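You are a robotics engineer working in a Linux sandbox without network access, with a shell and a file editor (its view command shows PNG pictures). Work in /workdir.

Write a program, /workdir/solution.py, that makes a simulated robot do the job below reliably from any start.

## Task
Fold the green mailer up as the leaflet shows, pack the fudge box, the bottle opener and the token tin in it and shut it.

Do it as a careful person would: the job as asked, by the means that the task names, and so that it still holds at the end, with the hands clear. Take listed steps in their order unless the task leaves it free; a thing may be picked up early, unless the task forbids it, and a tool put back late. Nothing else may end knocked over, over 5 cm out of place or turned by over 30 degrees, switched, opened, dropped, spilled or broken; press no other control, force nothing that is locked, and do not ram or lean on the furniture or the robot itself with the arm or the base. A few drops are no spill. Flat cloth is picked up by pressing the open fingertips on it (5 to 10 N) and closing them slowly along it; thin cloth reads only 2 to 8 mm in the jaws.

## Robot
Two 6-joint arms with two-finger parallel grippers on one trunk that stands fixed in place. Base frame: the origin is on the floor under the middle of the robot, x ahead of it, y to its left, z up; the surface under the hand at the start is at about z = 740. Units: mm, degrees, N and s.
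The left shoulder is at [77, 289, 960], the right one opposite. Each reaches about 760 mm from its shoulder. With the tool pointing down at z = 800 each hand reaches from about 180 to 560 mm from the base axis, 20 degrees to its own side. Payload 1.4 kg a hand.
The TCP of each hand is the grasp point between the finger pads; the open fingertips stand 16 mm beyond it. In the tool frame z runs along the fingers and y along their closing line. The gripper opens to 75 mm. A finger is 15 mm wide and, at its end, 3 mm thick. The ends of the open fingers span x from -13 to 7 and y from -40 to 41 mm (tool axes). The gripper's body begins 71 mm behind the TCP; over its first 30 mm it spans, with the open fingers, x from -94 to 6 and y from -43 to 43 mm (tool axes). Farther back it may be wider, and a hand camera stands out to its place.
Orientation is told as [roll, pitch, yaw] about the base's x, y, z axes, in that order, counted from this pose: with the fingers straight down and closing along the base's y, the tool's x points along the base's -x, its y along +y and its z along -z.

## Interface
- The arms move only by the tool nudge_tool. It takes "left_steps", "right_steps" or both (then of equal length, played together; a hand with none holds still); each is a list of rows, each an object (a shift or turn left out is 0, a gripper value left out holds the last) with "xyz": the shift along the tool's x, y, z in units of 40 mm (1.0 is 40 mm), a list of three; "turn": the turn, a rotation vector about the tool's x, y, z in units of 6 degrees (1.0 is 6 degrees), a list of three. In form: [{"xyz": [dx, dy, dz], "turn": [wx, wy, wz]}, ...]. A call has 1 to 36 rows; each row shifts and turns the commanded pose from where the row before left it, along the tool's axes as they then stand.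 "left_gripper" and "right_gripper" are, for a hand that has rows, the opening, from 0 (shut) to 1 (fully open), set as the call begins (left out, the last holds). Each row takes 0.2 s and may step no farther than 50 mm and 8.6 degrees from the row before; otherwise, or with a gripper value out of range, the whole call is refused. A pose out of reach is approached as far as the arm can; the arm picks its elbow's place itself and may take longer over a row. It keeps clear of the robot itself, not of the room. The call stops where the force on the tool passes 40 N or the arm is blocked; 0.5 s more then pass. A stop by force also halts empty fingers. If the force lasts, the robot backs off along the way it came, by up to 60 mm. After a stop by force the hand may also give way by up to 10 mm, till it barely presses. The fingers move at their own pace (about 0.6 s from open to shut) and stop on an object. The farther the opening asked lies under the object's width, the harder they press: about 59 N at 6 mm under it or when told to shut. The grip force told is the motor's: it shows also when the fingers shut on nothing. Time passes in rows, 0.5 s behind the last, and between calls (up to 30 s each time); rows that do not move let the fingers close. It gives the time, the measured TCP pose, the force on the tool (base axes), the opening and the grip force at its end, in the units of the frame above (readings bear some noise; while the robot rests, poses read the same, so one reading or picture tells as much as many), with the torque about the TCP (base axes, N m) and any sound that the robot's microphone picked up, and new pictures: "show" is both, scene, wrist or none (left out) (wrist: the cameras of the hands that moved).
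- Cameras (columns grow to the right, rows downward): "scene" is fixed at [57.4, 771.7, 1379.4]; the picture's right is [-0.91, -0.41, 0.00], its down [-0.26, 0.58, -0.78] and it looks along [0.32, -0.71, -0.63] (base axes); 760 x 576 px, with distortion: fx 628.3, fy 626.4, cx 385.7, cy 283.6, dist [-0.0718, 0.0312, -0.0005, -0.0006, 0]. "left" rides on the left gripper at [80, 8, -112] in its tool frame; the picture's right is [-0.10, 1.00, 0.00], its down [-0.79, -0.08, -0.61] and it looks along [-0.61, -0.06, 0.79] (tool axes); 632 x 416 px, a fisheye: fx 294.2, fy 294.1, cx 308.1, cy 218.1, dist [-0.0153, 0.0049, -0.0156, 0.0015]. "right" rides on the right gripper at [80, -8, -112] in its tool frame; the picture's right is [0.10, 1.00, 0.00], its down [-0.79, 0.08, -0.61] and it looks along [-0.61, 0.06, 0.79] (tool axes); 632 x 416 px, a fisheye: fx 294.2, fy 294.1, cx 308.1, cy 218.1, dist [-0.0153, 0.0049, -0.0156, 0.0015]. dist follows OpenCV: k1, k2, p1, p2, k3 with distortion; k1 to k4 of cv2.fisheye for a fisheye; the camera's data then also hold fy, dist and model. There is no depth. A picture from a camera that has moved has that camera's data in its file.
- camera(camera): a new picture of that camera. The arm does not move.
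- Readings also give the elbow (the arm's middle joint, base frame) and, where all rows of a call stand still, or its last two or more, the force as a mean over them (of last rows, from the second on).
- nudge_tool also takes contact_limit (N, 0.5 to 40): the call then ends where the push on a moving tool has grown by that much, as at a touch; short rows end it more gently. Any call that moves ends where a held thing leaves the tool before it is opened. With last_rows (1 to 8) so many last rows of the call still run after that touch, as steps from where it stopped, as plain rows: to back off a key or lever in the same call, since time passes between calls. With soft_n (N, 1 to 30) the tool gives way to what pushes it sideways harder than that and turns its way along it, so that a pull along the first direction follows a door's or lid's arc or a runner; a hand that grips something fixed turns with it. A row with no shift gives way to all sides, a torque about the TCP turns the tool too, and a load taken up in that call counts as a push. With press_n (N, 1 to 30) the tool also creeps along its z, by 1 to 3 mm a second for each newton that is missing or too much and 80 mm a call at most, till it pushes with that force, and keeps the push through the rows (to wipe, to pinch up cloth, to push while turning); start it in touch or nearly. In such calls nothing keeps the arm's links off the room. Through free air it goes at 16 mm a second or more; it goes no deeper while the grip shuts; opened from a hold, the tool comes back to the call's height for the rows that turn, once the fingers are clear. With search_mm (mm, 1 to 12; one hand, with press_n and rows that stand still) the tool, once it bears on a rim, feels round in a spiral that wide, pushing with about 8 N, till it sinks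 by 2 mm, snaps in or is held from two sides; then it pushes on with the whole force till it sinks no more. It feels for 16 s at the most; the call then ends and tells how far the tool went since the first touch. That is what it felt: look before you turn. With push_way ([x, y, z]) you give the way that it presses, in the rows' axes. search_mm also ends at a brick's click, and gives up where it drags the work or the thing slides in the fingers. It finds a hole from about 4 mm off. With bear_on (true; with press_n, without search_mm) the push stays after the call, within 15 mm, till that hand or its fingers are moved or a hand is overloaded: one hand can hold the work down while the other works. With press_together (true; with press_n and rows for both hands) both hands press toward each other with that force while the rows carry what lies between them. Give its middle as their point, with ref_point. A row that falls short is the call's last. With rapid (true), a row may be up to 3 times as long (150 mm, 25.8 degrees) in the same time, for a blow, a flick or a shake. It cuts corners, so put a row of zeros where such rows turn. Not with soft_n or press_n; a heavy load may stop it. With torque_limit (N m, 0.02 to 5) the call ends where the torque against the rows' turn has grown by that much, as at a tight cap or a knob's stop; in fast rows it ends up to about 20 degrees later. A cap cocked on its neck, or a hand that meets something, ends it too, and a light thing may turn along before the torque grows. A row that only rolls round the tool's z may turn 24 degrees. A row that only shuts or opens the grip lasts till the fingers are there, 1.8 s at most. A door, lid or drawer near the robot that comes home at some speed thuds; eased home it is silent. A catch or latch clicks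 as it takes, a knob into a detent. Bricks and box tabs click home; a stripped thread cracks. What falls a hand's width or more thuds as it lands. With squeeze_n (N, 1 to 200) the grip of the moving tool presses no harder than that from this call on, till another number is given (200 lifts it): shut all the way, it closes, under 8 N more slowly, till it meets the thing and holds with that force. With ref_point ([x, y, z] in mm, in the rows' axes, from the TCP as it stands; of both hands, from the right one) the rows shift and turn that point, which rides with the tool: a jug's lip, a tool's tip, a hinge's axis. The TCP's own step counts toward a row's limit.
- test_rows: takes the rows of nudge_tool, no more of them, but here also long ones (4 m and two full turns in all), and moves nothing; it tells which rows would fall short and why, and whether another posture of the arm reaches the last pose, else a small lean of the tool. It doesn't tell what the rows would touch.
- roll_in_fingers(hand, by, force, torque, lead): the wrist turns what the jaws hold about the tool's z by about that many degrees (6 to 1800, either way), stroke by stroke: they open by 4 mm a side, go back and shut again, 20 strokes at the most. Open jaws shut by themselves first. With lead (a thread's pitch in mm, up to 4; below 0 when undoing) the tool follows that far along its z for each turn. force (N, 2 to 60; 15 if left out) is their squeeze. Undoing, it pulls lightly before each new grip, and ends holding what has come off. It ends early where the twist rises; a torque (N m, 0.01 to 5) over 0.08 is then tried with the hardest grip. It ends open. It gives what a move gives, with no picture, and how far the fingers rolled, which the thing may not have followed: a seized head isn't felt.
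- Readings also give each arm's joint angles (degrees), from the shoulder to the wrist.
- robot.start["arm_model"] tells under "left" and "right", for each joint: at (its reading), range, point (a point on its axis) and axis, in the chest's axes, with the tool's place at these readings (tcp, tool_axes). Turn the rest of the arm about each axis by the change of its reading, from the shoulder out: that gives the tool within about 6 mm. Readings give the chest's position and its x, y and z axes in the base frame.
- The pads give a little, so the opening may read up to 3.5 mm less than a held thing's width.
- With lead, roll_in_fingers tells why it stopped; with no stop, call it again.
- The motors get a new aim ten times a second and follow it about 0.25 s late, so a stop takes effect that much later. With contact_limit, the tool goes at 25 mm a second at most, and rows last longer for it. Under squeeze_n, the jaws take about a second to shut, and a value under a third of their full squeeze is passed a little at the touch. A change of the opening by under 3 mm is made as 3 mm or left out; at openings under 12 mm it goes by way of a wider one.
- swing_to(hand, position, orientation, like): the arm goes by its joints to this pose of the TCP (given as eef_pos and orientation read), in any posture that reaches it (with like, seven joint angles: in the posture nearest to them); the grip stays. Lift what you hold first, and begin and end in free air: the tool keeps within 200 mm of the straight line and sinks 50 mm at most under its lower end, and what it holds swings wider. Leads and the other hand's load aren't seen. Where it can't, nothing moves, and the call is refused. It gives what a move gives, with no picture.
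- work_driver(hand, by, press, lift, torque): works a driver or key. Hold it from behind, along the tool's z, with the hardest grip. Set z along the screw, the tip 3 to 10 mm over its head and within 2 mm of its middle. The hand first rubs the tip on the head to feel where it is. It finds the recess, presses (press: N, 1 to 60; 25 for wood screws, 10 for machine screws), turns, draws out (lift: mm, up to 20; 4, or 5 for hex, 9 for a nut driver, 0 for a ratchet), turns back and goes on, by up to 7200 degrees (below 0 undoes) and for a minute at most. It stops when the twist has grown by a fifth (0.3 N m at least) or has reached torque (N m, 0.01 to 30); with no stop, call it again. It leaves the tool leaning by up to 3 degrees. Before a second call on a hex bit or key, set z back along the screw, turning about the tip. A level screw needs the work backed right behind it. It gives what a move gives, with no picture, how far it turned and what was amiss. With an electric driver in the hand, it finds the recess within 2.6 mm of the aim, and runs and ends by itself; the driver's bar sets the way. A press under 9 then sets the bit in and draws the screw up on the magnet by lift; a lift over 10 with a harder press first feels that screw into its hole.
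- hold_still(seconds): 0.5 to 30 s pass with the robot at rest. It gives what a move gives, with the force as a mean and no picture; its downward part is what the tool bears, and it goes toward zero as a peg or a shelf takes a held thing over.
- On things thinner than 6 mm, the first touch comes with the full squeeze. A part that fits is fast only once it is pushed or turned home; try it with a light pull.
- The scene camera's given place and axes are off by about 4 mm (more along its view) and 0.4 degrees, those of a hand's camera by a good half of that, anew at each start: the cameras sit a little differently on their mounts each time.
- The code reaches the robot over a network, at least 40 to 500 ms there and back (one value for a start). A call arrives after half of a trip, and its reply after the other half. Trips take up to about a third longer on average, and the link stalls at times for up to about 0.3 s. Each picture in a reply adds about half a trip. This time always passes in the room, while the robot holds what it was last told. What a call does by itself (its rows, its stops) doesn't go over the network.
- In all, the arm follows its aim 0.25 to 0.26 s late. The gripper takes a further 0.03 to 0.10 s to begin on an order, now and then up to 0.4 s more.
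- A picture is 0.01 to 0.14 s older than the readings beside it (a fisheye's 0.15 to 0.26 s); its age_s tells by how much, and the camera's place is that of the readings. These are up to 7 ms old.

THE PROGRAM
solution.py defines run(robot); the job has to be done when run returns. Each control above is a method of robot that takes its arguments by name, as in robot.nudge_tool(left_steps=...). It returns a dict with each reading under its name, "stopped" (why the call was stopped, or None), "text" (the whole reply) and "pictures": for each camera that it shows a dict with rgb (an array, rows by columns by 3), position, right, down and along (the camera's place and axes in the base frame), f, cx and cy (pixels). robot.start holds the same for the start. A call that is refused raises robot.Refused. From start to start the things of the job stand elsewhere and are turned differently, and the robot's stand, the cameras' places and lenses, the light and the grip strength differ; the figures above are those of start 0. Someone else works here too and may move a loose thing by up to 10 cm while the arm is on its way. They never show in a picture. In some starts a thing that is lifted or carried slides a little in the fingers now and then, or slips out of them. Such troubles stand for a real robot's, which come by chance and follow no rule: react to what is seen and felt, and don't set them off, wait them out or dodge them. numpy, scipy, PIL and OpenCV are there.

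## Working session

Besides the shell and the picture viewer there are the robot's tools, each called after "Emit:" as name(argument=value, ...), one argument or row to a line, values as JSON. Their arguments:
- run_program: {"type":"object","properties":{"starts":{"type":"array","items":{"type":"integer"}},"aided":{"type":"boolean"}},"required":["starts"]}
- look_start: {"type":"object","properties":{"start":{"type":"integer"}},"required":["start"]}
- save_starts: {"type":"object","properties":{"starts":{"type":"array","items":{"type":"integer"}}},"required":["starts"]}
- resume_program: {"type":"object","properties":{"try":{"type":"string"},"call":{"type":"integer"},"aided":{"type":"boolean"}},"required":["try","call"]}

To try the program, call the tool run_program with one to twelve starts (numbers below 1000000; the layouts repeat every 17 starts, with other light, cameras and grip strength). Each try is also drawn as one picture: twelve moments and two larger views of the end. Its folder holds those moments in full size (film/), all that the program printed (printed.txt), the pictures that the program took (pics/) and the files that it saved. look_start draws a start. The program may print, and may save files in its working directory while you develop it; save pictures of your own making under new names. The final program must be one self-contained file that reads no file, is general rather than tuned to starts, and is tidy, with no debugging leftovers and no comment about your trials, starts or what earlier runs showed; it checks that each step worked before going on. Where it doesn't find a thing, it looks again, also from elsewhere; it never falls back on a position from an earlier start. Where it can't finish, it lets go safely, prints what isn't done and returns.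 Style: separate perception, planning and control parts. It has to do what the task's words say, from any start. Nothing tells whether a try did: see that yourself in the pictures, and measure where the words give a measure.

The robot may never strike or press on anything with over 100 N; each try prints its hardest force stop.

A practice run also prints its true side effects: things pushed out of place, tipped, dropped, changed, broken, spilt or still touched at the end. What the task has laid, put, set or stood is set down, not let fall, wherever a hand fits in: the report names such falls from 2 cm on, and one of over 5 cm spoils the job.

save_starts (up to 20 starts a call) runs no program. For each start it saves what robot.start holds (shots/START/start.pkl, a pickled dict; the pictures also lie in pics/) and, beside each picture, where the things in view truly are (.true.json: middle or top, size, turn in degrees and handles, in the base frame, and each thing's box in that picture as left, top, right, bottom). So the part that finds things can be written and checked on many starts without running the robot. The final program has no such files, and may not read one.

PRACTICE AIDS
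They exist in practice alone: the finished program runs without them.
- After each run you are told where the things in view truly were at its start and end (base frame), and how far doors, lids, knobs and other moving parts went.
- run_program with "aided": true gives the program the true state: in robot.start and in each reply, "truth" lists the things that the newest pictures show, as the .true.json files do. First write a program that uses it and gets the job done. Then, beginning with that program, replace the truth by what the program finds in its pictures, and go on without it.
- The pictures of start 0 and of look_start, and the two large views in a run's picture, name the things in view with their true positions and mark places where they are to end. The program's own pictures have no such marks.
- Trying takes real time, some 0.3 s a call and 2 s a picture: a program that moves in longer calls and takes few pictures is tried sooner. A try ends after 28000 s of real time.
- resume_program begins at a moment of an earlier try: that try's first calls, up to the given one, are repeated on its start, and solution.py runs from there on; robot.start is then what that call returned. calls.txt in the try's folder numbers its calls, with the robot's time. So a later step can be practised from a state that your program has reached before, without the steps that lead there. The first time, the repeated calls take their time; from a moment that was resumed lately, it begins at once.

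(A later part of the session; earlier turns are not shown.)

Emit:
run_program(
  starts=[46,47,36,41],
  aided=true,
)

```text
start 46: the program ran to its end; ended at 532 s after 286 calls; force stops 1, the hardest at 40 N; side effects: none; picture: runs/048_start46/film.png
truly, at the start (base frame, mm): green mailer middle [320.0, -74.0, 741.0], turned -67.0 degrees; fudge box middle [413.0, 294.0, 748.0], turned -107.0 degrees; green mailer inside top [323.0, -72.0, 743.0], turned -67.0 degrees; bottle opener middle [252.0, -273.0, 748.0], turned -6.0 degrees; token tin middle [302.0, -360.0, 748.0], turned -76.0 degrees; green mailer left outer wall middle [268.0, 46.0, 741.0], turned to -0.0 degrees (shut 90.0, open 0.0); green mailer left wall top middle [254.0, 78.0, 741.0], turned to 0.0 degrees (shut 90.0, open 0.0); green mailer left inner wall middle [241.0, 109.0, 741.0], turned to 0.0 degrees (shut 90.0, open 0.0); green mailer left front ear middle [190.0, 2.0, 741.0], turned to -0.0 degrees (shut 90.0, open 0.0); green mailer left back ear middle [353.0, 73.0, 741.0], turned to 0.0 degrees (shut 90.0, open 0.0); green mailer front wall middle [237.0, -109.0, 741.0], turned to 0.0 degrees (shut 90.0, open 0.0); green mailer right front ear middle [286.0, -220.0, 741.0], turned to -0.0 degrees (shut 90.0, open 0.0); green mailer back wall middle [403.0, -38.0, 741.0], turned to -0.0 degrees (shut 90.0, open 0.0); green mailer right wall top middle [385.0, -225.0, 741.0], turned to 0.0 degrees (shut 90.0, open 0.0); green mailer right outer wall middle [371.0, -193.0, 741.0], turned to -0.0 degrees (shut 90.0, open 0.0); green mailer right inner wall middle [399.0, -257.0, 741.0], turned to 0.0 degrees (shut 90.0, open 0.0)
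truly, at the end (base frame, mm): green mailer middle [400.0, -2.0, 741.0], turned -90.0 degrees; fudge box middle [410.0, 496.0, 748.0], turned -108.0 degrees; green mailer inside top [404.0, -2.0, 743.0], turned -90.0 degrees; bottle opener middle [461.0, -410.0, 748.0], turned 84.0 degrees; token tin middle [302.0, -360.0, 748.0], turned -76.0 degrees; green mailer right lid wing middle [477.0, -112.0, 861.0], turned to 0.1 degrees (shut 90.0, open 0.0); green mailer left lid wing middle [477.0, 109.0, 861.0], turned to 0.3 degrees (shut 90.0, open 0.0); green mailer left inner wall middle [400.0, 198.0, 742.0], turned to -0.0 degrees (shut 90.0, open 0.0); green mailer right inner wall middle [400.0, -201.0, 742.0], turned to -0.0 degrees (shut 90.0, open 0.0); green mailer right front ear middle [361.0, -99.0, 776.0], turned to 83.4 degrees (shut 90.0, open 0.0); green mailer left front ear middle [324.0, 117.0, 769.0], turned to -28.1 degrees (shut 90.0, open 0.0); green mailer right back ear middle [452.0, -120.0, 773.0], turned to 25.5 degrees (shut 90.0, open 0.0); green mailer left wall top middle [400.0, 163.0, 742.0], turned to -0.0 degrees (shut 90.0, open 0.0); green mailer right wall top middle [400.0, -166.0, 742.0], turned to 0.0 degrees (shut 90.0, open 0.0); green mailer tuck flap middle [482.0, -2.0, 945.0], turned to 16.2 degrees (shut 90.0, open 0.0); green mailer right outer wall middle [400.0, -132.0, 742.0], turned to 0.0 degrees (shut 90.0, open 0.0)
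truly, parts that move: green mailer left outer wall turns from 90 (shut) to 0 (open) degrees: -0 at the start, -0 to 0.8 on the way, 0.1 at the end; green mailer left wall top turns from 90 (shut) to 0 (open) degrees: 0 at the start, 0 to 0 on the way, -0 at the end; green mailer left inner wall turns from 90 (shut) to 0 (open) degrees: 0 at the start, 0 to 0 on the way, -0 at the end; green mailer left front ear turns from 90 (shut) to 0 (open) degrees: -0 at the start, -53.8 to 0.1 on the way, -28.1 at the end; green mailer left back ear turns from 90 (shut) to 0 (open) degrees: 0 at the start, -75.9 to 0.2 on the way, -39.9 at the end; green mailer front wall turns from 90 (shut) to 0 (open) degrees: 0 at the start, 0 to 156.4 on the way, 79.5 at the end; green mailer right front ear turns from 90 (shut) to 0 (open) degrees: -0 at the start, -53.8 to 143.1 on the way, 83.4 at the end; green mailer back wall turns from 90 (shut) to 0 (open) degrees: -0 at the start, -0 to 160.5 on the way, 81.5 at the end
failed 07 fold the right ears it did not work

start 47: the program ran to its end; ended at 648 s after 317 calls; force stops 0; side effects: none; picture: runs/048_start47/film.png
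truly, at the start (base frame, mm): green mailer middle [353.0, 192.0, 741.0], turned -72.0 degrees; fudge box middle [340.0, 485.0, 748.0], turned 43.0 degrees; green mailer inside top [357.0, 194.0, 743.0], turned -72.0 degrees; bottle opener middle [323.0, -199.0, 748.0], turned 148.0 degrees; token tin middle [607.0, 9.0, 748.0], turned -68.0 degrees; green mailer right front ear middle [306.0, 49.0, 741.0], turned to -0.0 degrees (shut 90.0, open 0.0); green mailer right inner wall middle [415.0, 3.0, 741.0], turned to 0.0 degrees (shut 90.0, open 0.0); green mailer right wall top middle [404.0, 36.0, 741.0], turned to 0.0 degrees (shut 90.0, open 0.0); green mailer right outer wall middle [393.0, 69.0, 741.0], turned to -0.0 degrees (shut 90.0, open 0.0); green mailer left outer wall middle [313.0, 316.0, 741.0], turned to -0.0 degrees (shut 90.0, open 0.0); green mailer left front ear middle [231.0, 280.0, 741.0], turned to -0.0 degrees (shut 90.0, open 0.0); green mailer left wall top middle [302.0, 349.0, 741.0], turned to 0.0 degrees (shut 90.0, open 0.0); green mailer front wall middle [267.0, 164.0, 741.0], turned to 0.0 degrees (shut 90.0, open 0.0); green mailer left inner wall middle [291.0, 382.0, 741.0], turned to 0.0 degrees (shut 90.0, open 0.0); green mailer left back ear middle [400.0, 335.0, 741.0], turned to 0.0 degrees (shut 90.0, open 0.0); green mailer back wall middle [439.0, 220.0, 741.0], turned to -0.0 degrees (shut 90.0, open 0.0)
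truly, at the end (base frame, mm): green mailer middle [407.0, -2.0, 741.0], turned -90.0 degrees; fudge box middle [340.0, 485.0, 748.0], turned 43.0 degrees; green mailer inside top [411.0, -2.0, 743.0], turned -90.0 degrees; bottle opener middle [335.0, -425.0, 748.0], turned 148.0 degrees; token tin middle [460.0, -391.0, 748.0], turned -70.0 degrees; green mailer left lid wing middle [497.0, 109.0, 858.0], turned to 0.1 degrees (shut 90.0, open 0.0); green mailer right lid wing middle [497.0, -112.0, 858.0], turned to 0.2 degrees (shut 90.0, open 0.0); green mailer right inner wall middle [408.0, -201.0, 742.0], turned to -0.0 degrees (shut 90.0, open 0.0); green mailer right front ear middle [370.0, -100.0, 775.0], turned to 81.8 degrees (shut 90.0, open 0.0); green mailer left inner wall middle [407.0, 197.0, 742.0], turned to -0.0 degrees (shut 90.0, open 0.0); green mailer left front ear middle [370.0, 95.0, 775.0], turned to 86.6 degrees (shut 90.0, open 0.0); green mailer right wall top middle [408.0, -167.0, 742.0], turned to 0.0 degrees (shut 90.0, open 0.0); green mailer left wall top middle [407.0, 163.0, 742.0], turned to -0.0 degrees (shut 90.0, open 0.0); green mailer left back ear middle [460.0, 116.0, 774.0], turned to 28.6 degrees (shut 90.0, open 0.0); green mailer right back ear middle [447.0, -101.0, 776.0], turned to 79.5 degrees (shut 90.0, open 0.0); green mailer right outer wall middle [407.0, -132.0, 742.0], turned to 0.1 degrees (shut 90.0, open 0.0)
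truly, parts that move: green mailer right front ear turns from 90 (shut) to 0 (open) degrees: -0 at the start, -72.4 to 142.6 on the way, 81.8 at the end; green mailer right inner wall turns from 90 (shut) to 0 (open) degrees: 0 at the start, 0 to 0 on the way, -0 at the end; green mailer right wall top turns from 90 (shut) to 0 (open) degrees: 0 at the start, 0 to 0.5 on the way, 0 at the end; green mailer right outer wall turns from 90 (shut) to 0 (open) degrees: -0 at the start, -0.1 to 0.1 on the way, 0.1 at the end; green mailer left outer wall turns from 90 (shut) to 0 (open) degrees: -0 at the start, -0 to 0.1 on the way, 0.1 at the end; green mailer left front ear turns from 90 (shut) to 0 (open) degrees: -0 at the start, -72.4 to 145.3 on the way, 86.6 at the end; green mailer left wall top turns from 90 (shut) to 0 (open) degrees: 0 at the start, 0 to 0 on the way, -0 at the end; green mailer front wall turns from 90 (shut) to 0 (open) degrees: 0 at the start, 0 to 161.7 on the way, 82.8 at the end
failed 08 fold the left ears it did not work

start 36: the program ran to its end; ended at 442 s after 269 calls; force stops 0; side effects: none; picture: runs/048_start36/film.png
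truly, at the start (base frame, mm): green mailer middle [480.0, 88.0, 741.0], turned 176.0 degrees; fudge box middle [513.0, 330.0, 748.0], turned -172.0 degrees; green mailer inside top [480.0, 84.0, 743.0], turned 176.0 degrees; bottle opener middle [519.0, -334.0, 748.0], turned 176.0 degrees; token tin middle [366.0, -216.0, 748.0], turned 48.0 degrees; green mailer right lid wing middle [359.0, -85.0, 741.0], turned to 0.0 degrees (shut 90.0, open 0.0); green mailer tuck flap middle [463.0, -176.0, 741.0], turned to -0.0 degrees (shut 90.0, open 0.0); green mailer lid middle [469.0, -91.0, 741.0], turned to -0.0 degrees (shut 90.0, open 0.0); green mailer right back ear middle [353.0, 7.0, 741.0], turned to 0.0 degrees (shut 90.0, open 0.0); green mailer right inner wall middle [281.0, 101.0, 741.0], turned to 0.0 degrees (shut 90.0, open 0.0); green mailer right wall top middle [315.0, 98.0, 741.0], turned to 0.0 degrees (shut 90.0, open 0.0); green mailer right front ear middle [365.0, 185.0, 741.0], turned to -0.0 degrees (shut 90.0, open 0.0); green mailer right outer wall middle [350.0, 96.0, 741.0], turned to -0.0 degrees (shut 90.0, open 0.0); green mailer back wall middle [474.0, -2.0, 741.0], turned to -0.0 degrees (shut 90.0, open 0.0); green mailer left lid wing middle [579.0, -99.0, 741.0], turned to 0.0 degrees (shut 90.0, open 0.0); green mailer front wall middle [486.0, 178.0, 741.0], turned to 0.0 degrees (shut 90.0, open 0.0)
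truly, at the end (base frame, mm): green mailer middle [436.0, -54.0, 741.0], turned -5.0 degrees; fudge box middle [427.0, 497.0, 748.0], turned -171.0 degrees; green mailer inside top [436.0, -50.0, 743.0], turned -5.0 degrees; bottle opener middle [468.0, -417.0, 748.0], turned -180.0 degrees; token tin middle [345.0, -383.0, 748.0], turned 47.0 degrees; green mailer tuck flap middle [440.0, -2.0, 946.0], turned to 19.0 degrees (shut 90.0, open 0.0); green mailer front wall middle [431.0, -113.0, 773.0], turned to 89.5 degrees (shut 90.0, open 0.0); green mailer left front ear middle [312.0, -115.0, 772.0], turned to -28.0 degrees (shut 90.0, open 0.0); green mailer left lid wing middle [331.0, 16.0, 863.0], turned to 0.1 degrees (shut 90.0, open 0.0); green mailer lid middle [441.0, 6.0, 862.0], turned to 0.3 degrees (shut 90.0, open 0.0); green mailer right front ear middle [547.0, -136.0, 772.0], turned to -28.0 degrees (shut 90.0, open 0.0); green mailer left back ear middle [328.0, 32.0, 771.0], turned to -39.9 degrees (shut 90.0, open 0.0); green mailer right lid wing middle [551.0, -3.0, 863.0], turned to 0.1 degrees (shut 90.0, open 0.0); green mailer left outer wall middle [306.0, -43.0, 742.0], turned to 0.0 degrees (shut 90.0, open 0.0); green mailer back wall middle [441.0, 5.0, 773.0], turned to 89.0 degrees (shut 90.0, open 0.0); green mailer left wall top middle [272.0, -40.0, 742.0], turned to -0.2 degrees (shut 90.0, open 0.0)
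truly, parts that move: green mailer right lid wing turns from 90 (shut) to 0 (open) degrees: 0 at the start, -0.1 to 0.1 on the way, 0.1 at the end; green mailer tuck flap turns from 90 (shut) to 0 (open) degrees: -0 at the start, -0 to 52 on the way, 19 at the end; green mailer lid turns from 90 (shut) to 0 (open) degrees: -0 at the start, -28.5 to 38.5 on the way, 0.3 at the end; green mailer right back ear turns from 90 (shut) to 0 (open) degrees: 0 at the start, -75.4 to 0.2 on the way, -40 at the end; green mailer right inner wall turns from 90 (shut) to 0 (open) degrees: 0 at the start, 0 to 0.2 on the way, 0.1 at the end; green mailer right wall top turns from 90 (shut) to 0 (open) degrees: 0 at the start, -0.2 to 0.1 on the way, 0.1 at the end; green mailer right front ear turns from 90 (shut) to 0 (open) degrees: -0 at the start, -53.4 to 0.4 on the way, -28 at the end; green mailer right outer wall turns from 90 (shut) to 0 (open) degrees: -0 at the start, -0 to 0.2 on the way, 0 at the end
failed 06 turn the mailer it did not work

start 41: the program ran to its end; ended at 576 s after 275 calls; force stops 1, the hardest at 40 N; side effects: none; picture: runs/048_start41/film.png
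truly, at the start (base frame, mm): green mailer middle [503.0, -48.0, 741.0], turned 42.0 degrees; fudge box middle [526.0, 233.0, 748.0], turned -97.0 degrees; green mailer inside top [501.0, -45.0, 743.0], turned 42.0 degrees; bottle opener middle [704.0, -279.0, 748.0], turned 90.0 degrees; token tin middle [425.0, -353.0, 748.0], turned -107.0 degrees; green mailer left lid wing middle [300.0, 11.0, 741.0], turned to 0.0 degrees (shut 90.0, open 0.0); green mailer left inner wall middle [356.0, -182.0, 741.0], turned to 0.0 degrees (shut 90.0, open 0.0); green mailer left wall top middle [381.0, -159.0, 741.0], turned to 0.0 degrees (shut 90.0, open 0.0); green mailer tuck flap middle [325.0, 148.0, 741.0], turned to -0.0 degrees (shut 90.0, open 0.0); green mailer lid middle [383.0, 84.0, 741.0], turned to -0.0 degrees (shut 90.0, open 0.0); green mailer left outer wall middle [407.0, -136.0, 741.0], turned to -0.0 degrees (shut 90.0, open 0.0); green mailer left back ear middle [354.0, -64.0, 741.0], turned to 0.0 degrees (shut 90.0, open 0.0); green mailer left front ear middle [473.0, -196.0, 741.0], turned to -0.0 degrees (shut 90.0, open 0.0); green mailer back wall middle [442.0, 19.0, 741.0], turned to -0.0 degrees (shut 90.0, open 0.0); green mailer right lid wing middle [464.0, 159.0, 741.0], turned to 0.0 degrees (shut 90.0, open 0.0); green mailer front wall middle [564.0, -115.0, 741.0], turned to 0.0 degrees (shut 90.0, open 0.0)
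truly, at the end (base frame, mm): green mailer middle [401.0, 3.0, 741.0], turned -89.0 degrees; fudge box middle [410.0, 501.0, 748.0], turned -96.0 degrees; green mailer inside top [405.0, 3.0, 743.0], turned -89.0 degrees; bottle opener middle [704.0, -279.0, 748.0], turned 90.0 degrees; token tin middle [420.0, -379.0, 748.0], turned -106.0 degrees; green mailer left lid wing middle [490.0, 114.0, 858.0], turned to 0.3 degrees (shut 90.0, open 0.0); green mailer right lid wing middle [492.0, -107.0, 858.0], turned to 0.2 degrees (shut 90.0, open 0.0); green mailer left inner wall middle [399.0, 202.0, 742.0], turned to -0.1 degrees (shut 90.0, open 0.0); green mailer right inner wall middle [404.0, -196.0, 742.0], turned to 0.3 degrees (shut 90.0, open 0.0); green mailer left front ear middle [362.0, 99.0, 776.0], turned to 85.2 degrees (shut 90.0, open 0.0); green mailer right front ear middle [364.0, -96.0, 776.0], turned to 82.7 degrees (shut 90.0, open 0.0); green mailer left wall top middle [400.0, 168.0, 742.0], turned to -0.2 degrees (shut 90.0, open 0.0); green mailer left back ear middle [453.0, 122.0, 773.0], turned to 24.4 degrees (shut 90.0, open 0.0); green mailer right wall top middle [403.0, -162.0, 742.0], turned to 0.4 degrees (shut 90.0, open 0.0); green mailer right back ear middle [441.0, -97.0, 775.0], turned to 78.1 degrees (shut 90.0, open 0.0); green mailer left outer wall middle [400.0, 133.0, 742.0], turned to 0.1 degrees (shut 90.0, open 0.0)
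truly, parts that move: green mailer left lid wing turns from 90 (shut) to 0 (open) degrees: 0 at the start, 0 to 0.3 on the way, 0.3 at the end; green mailer left inner wall turns from 90 (shut) to 0 (open) degrees: 0 at the start, -0.1 to 0 on the way, -0.1 at the end; green mailer left wall top turns from 90 (shut) to 0 (open) degrees: 0 at the start, -0.2 to 0 on the way, -0.2 at the end; green mailer tuck flap turns from 90 (shut) to 0 (open) degrees: -0 at the start, -0.1 to 54.9 on the way, 18.7 at the end; green mailer lid turns from 90 (shut) to 0 (open) degrees: -0 at the start, -26.4 to 13.3 on the way, -11.1 at the end; green mailer left outer wall turns from 90 (shut) to 0 (open) degrees: -0 at the start, -0 to 0.3 on the way, 0.1 at the end; green mailer left back ear turns from 90 (shut) to 0 (open) degrees: 0 at the start, -75.6 to 59.9 on the way, 24.4 at the end; green mailer left front ear turns from 90 (shut) to 0 (open) degrees: -0 at the start, -46.5 to 143 on the way, 85.2 at the end
failed 08 fold the left ears it did not work
```

```bash
cd /workdir; ls; ls runs | tail -8; wc -l src/*
```

```text
cam.py
col0.py
col1.py
col2.py
col3.py
col4.py
dry.py
dryall
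ed.py
fit0.pkl
fit0.py
fit1.py
fit2.py
fit3.py
fit4.py
hull.py
last
layouts.pkl
lg
lg2
lib0.py
mk
mont.py
pics
plan.py
runs
shots
solution.py
src
src_047
src_048
start0
t1.py
t2.py
t3.py
t4.py
tl.py
top.py
x
044_start16
045_start16
046_start16
047_start16
048_start36
048_start41
048_start46
048_start47
  102 src/a_geom.py
   74 src/b_kin.py
   89 src/c_cam.py
   84 src/d_mailer.py
   45 src/d_things.py
  229 src/e_see.py
  273 src/f_ctl.py
  113 src/f_plan.py
  114 src/f_scout.py
  624 src/g_job.py
 1747 total
```

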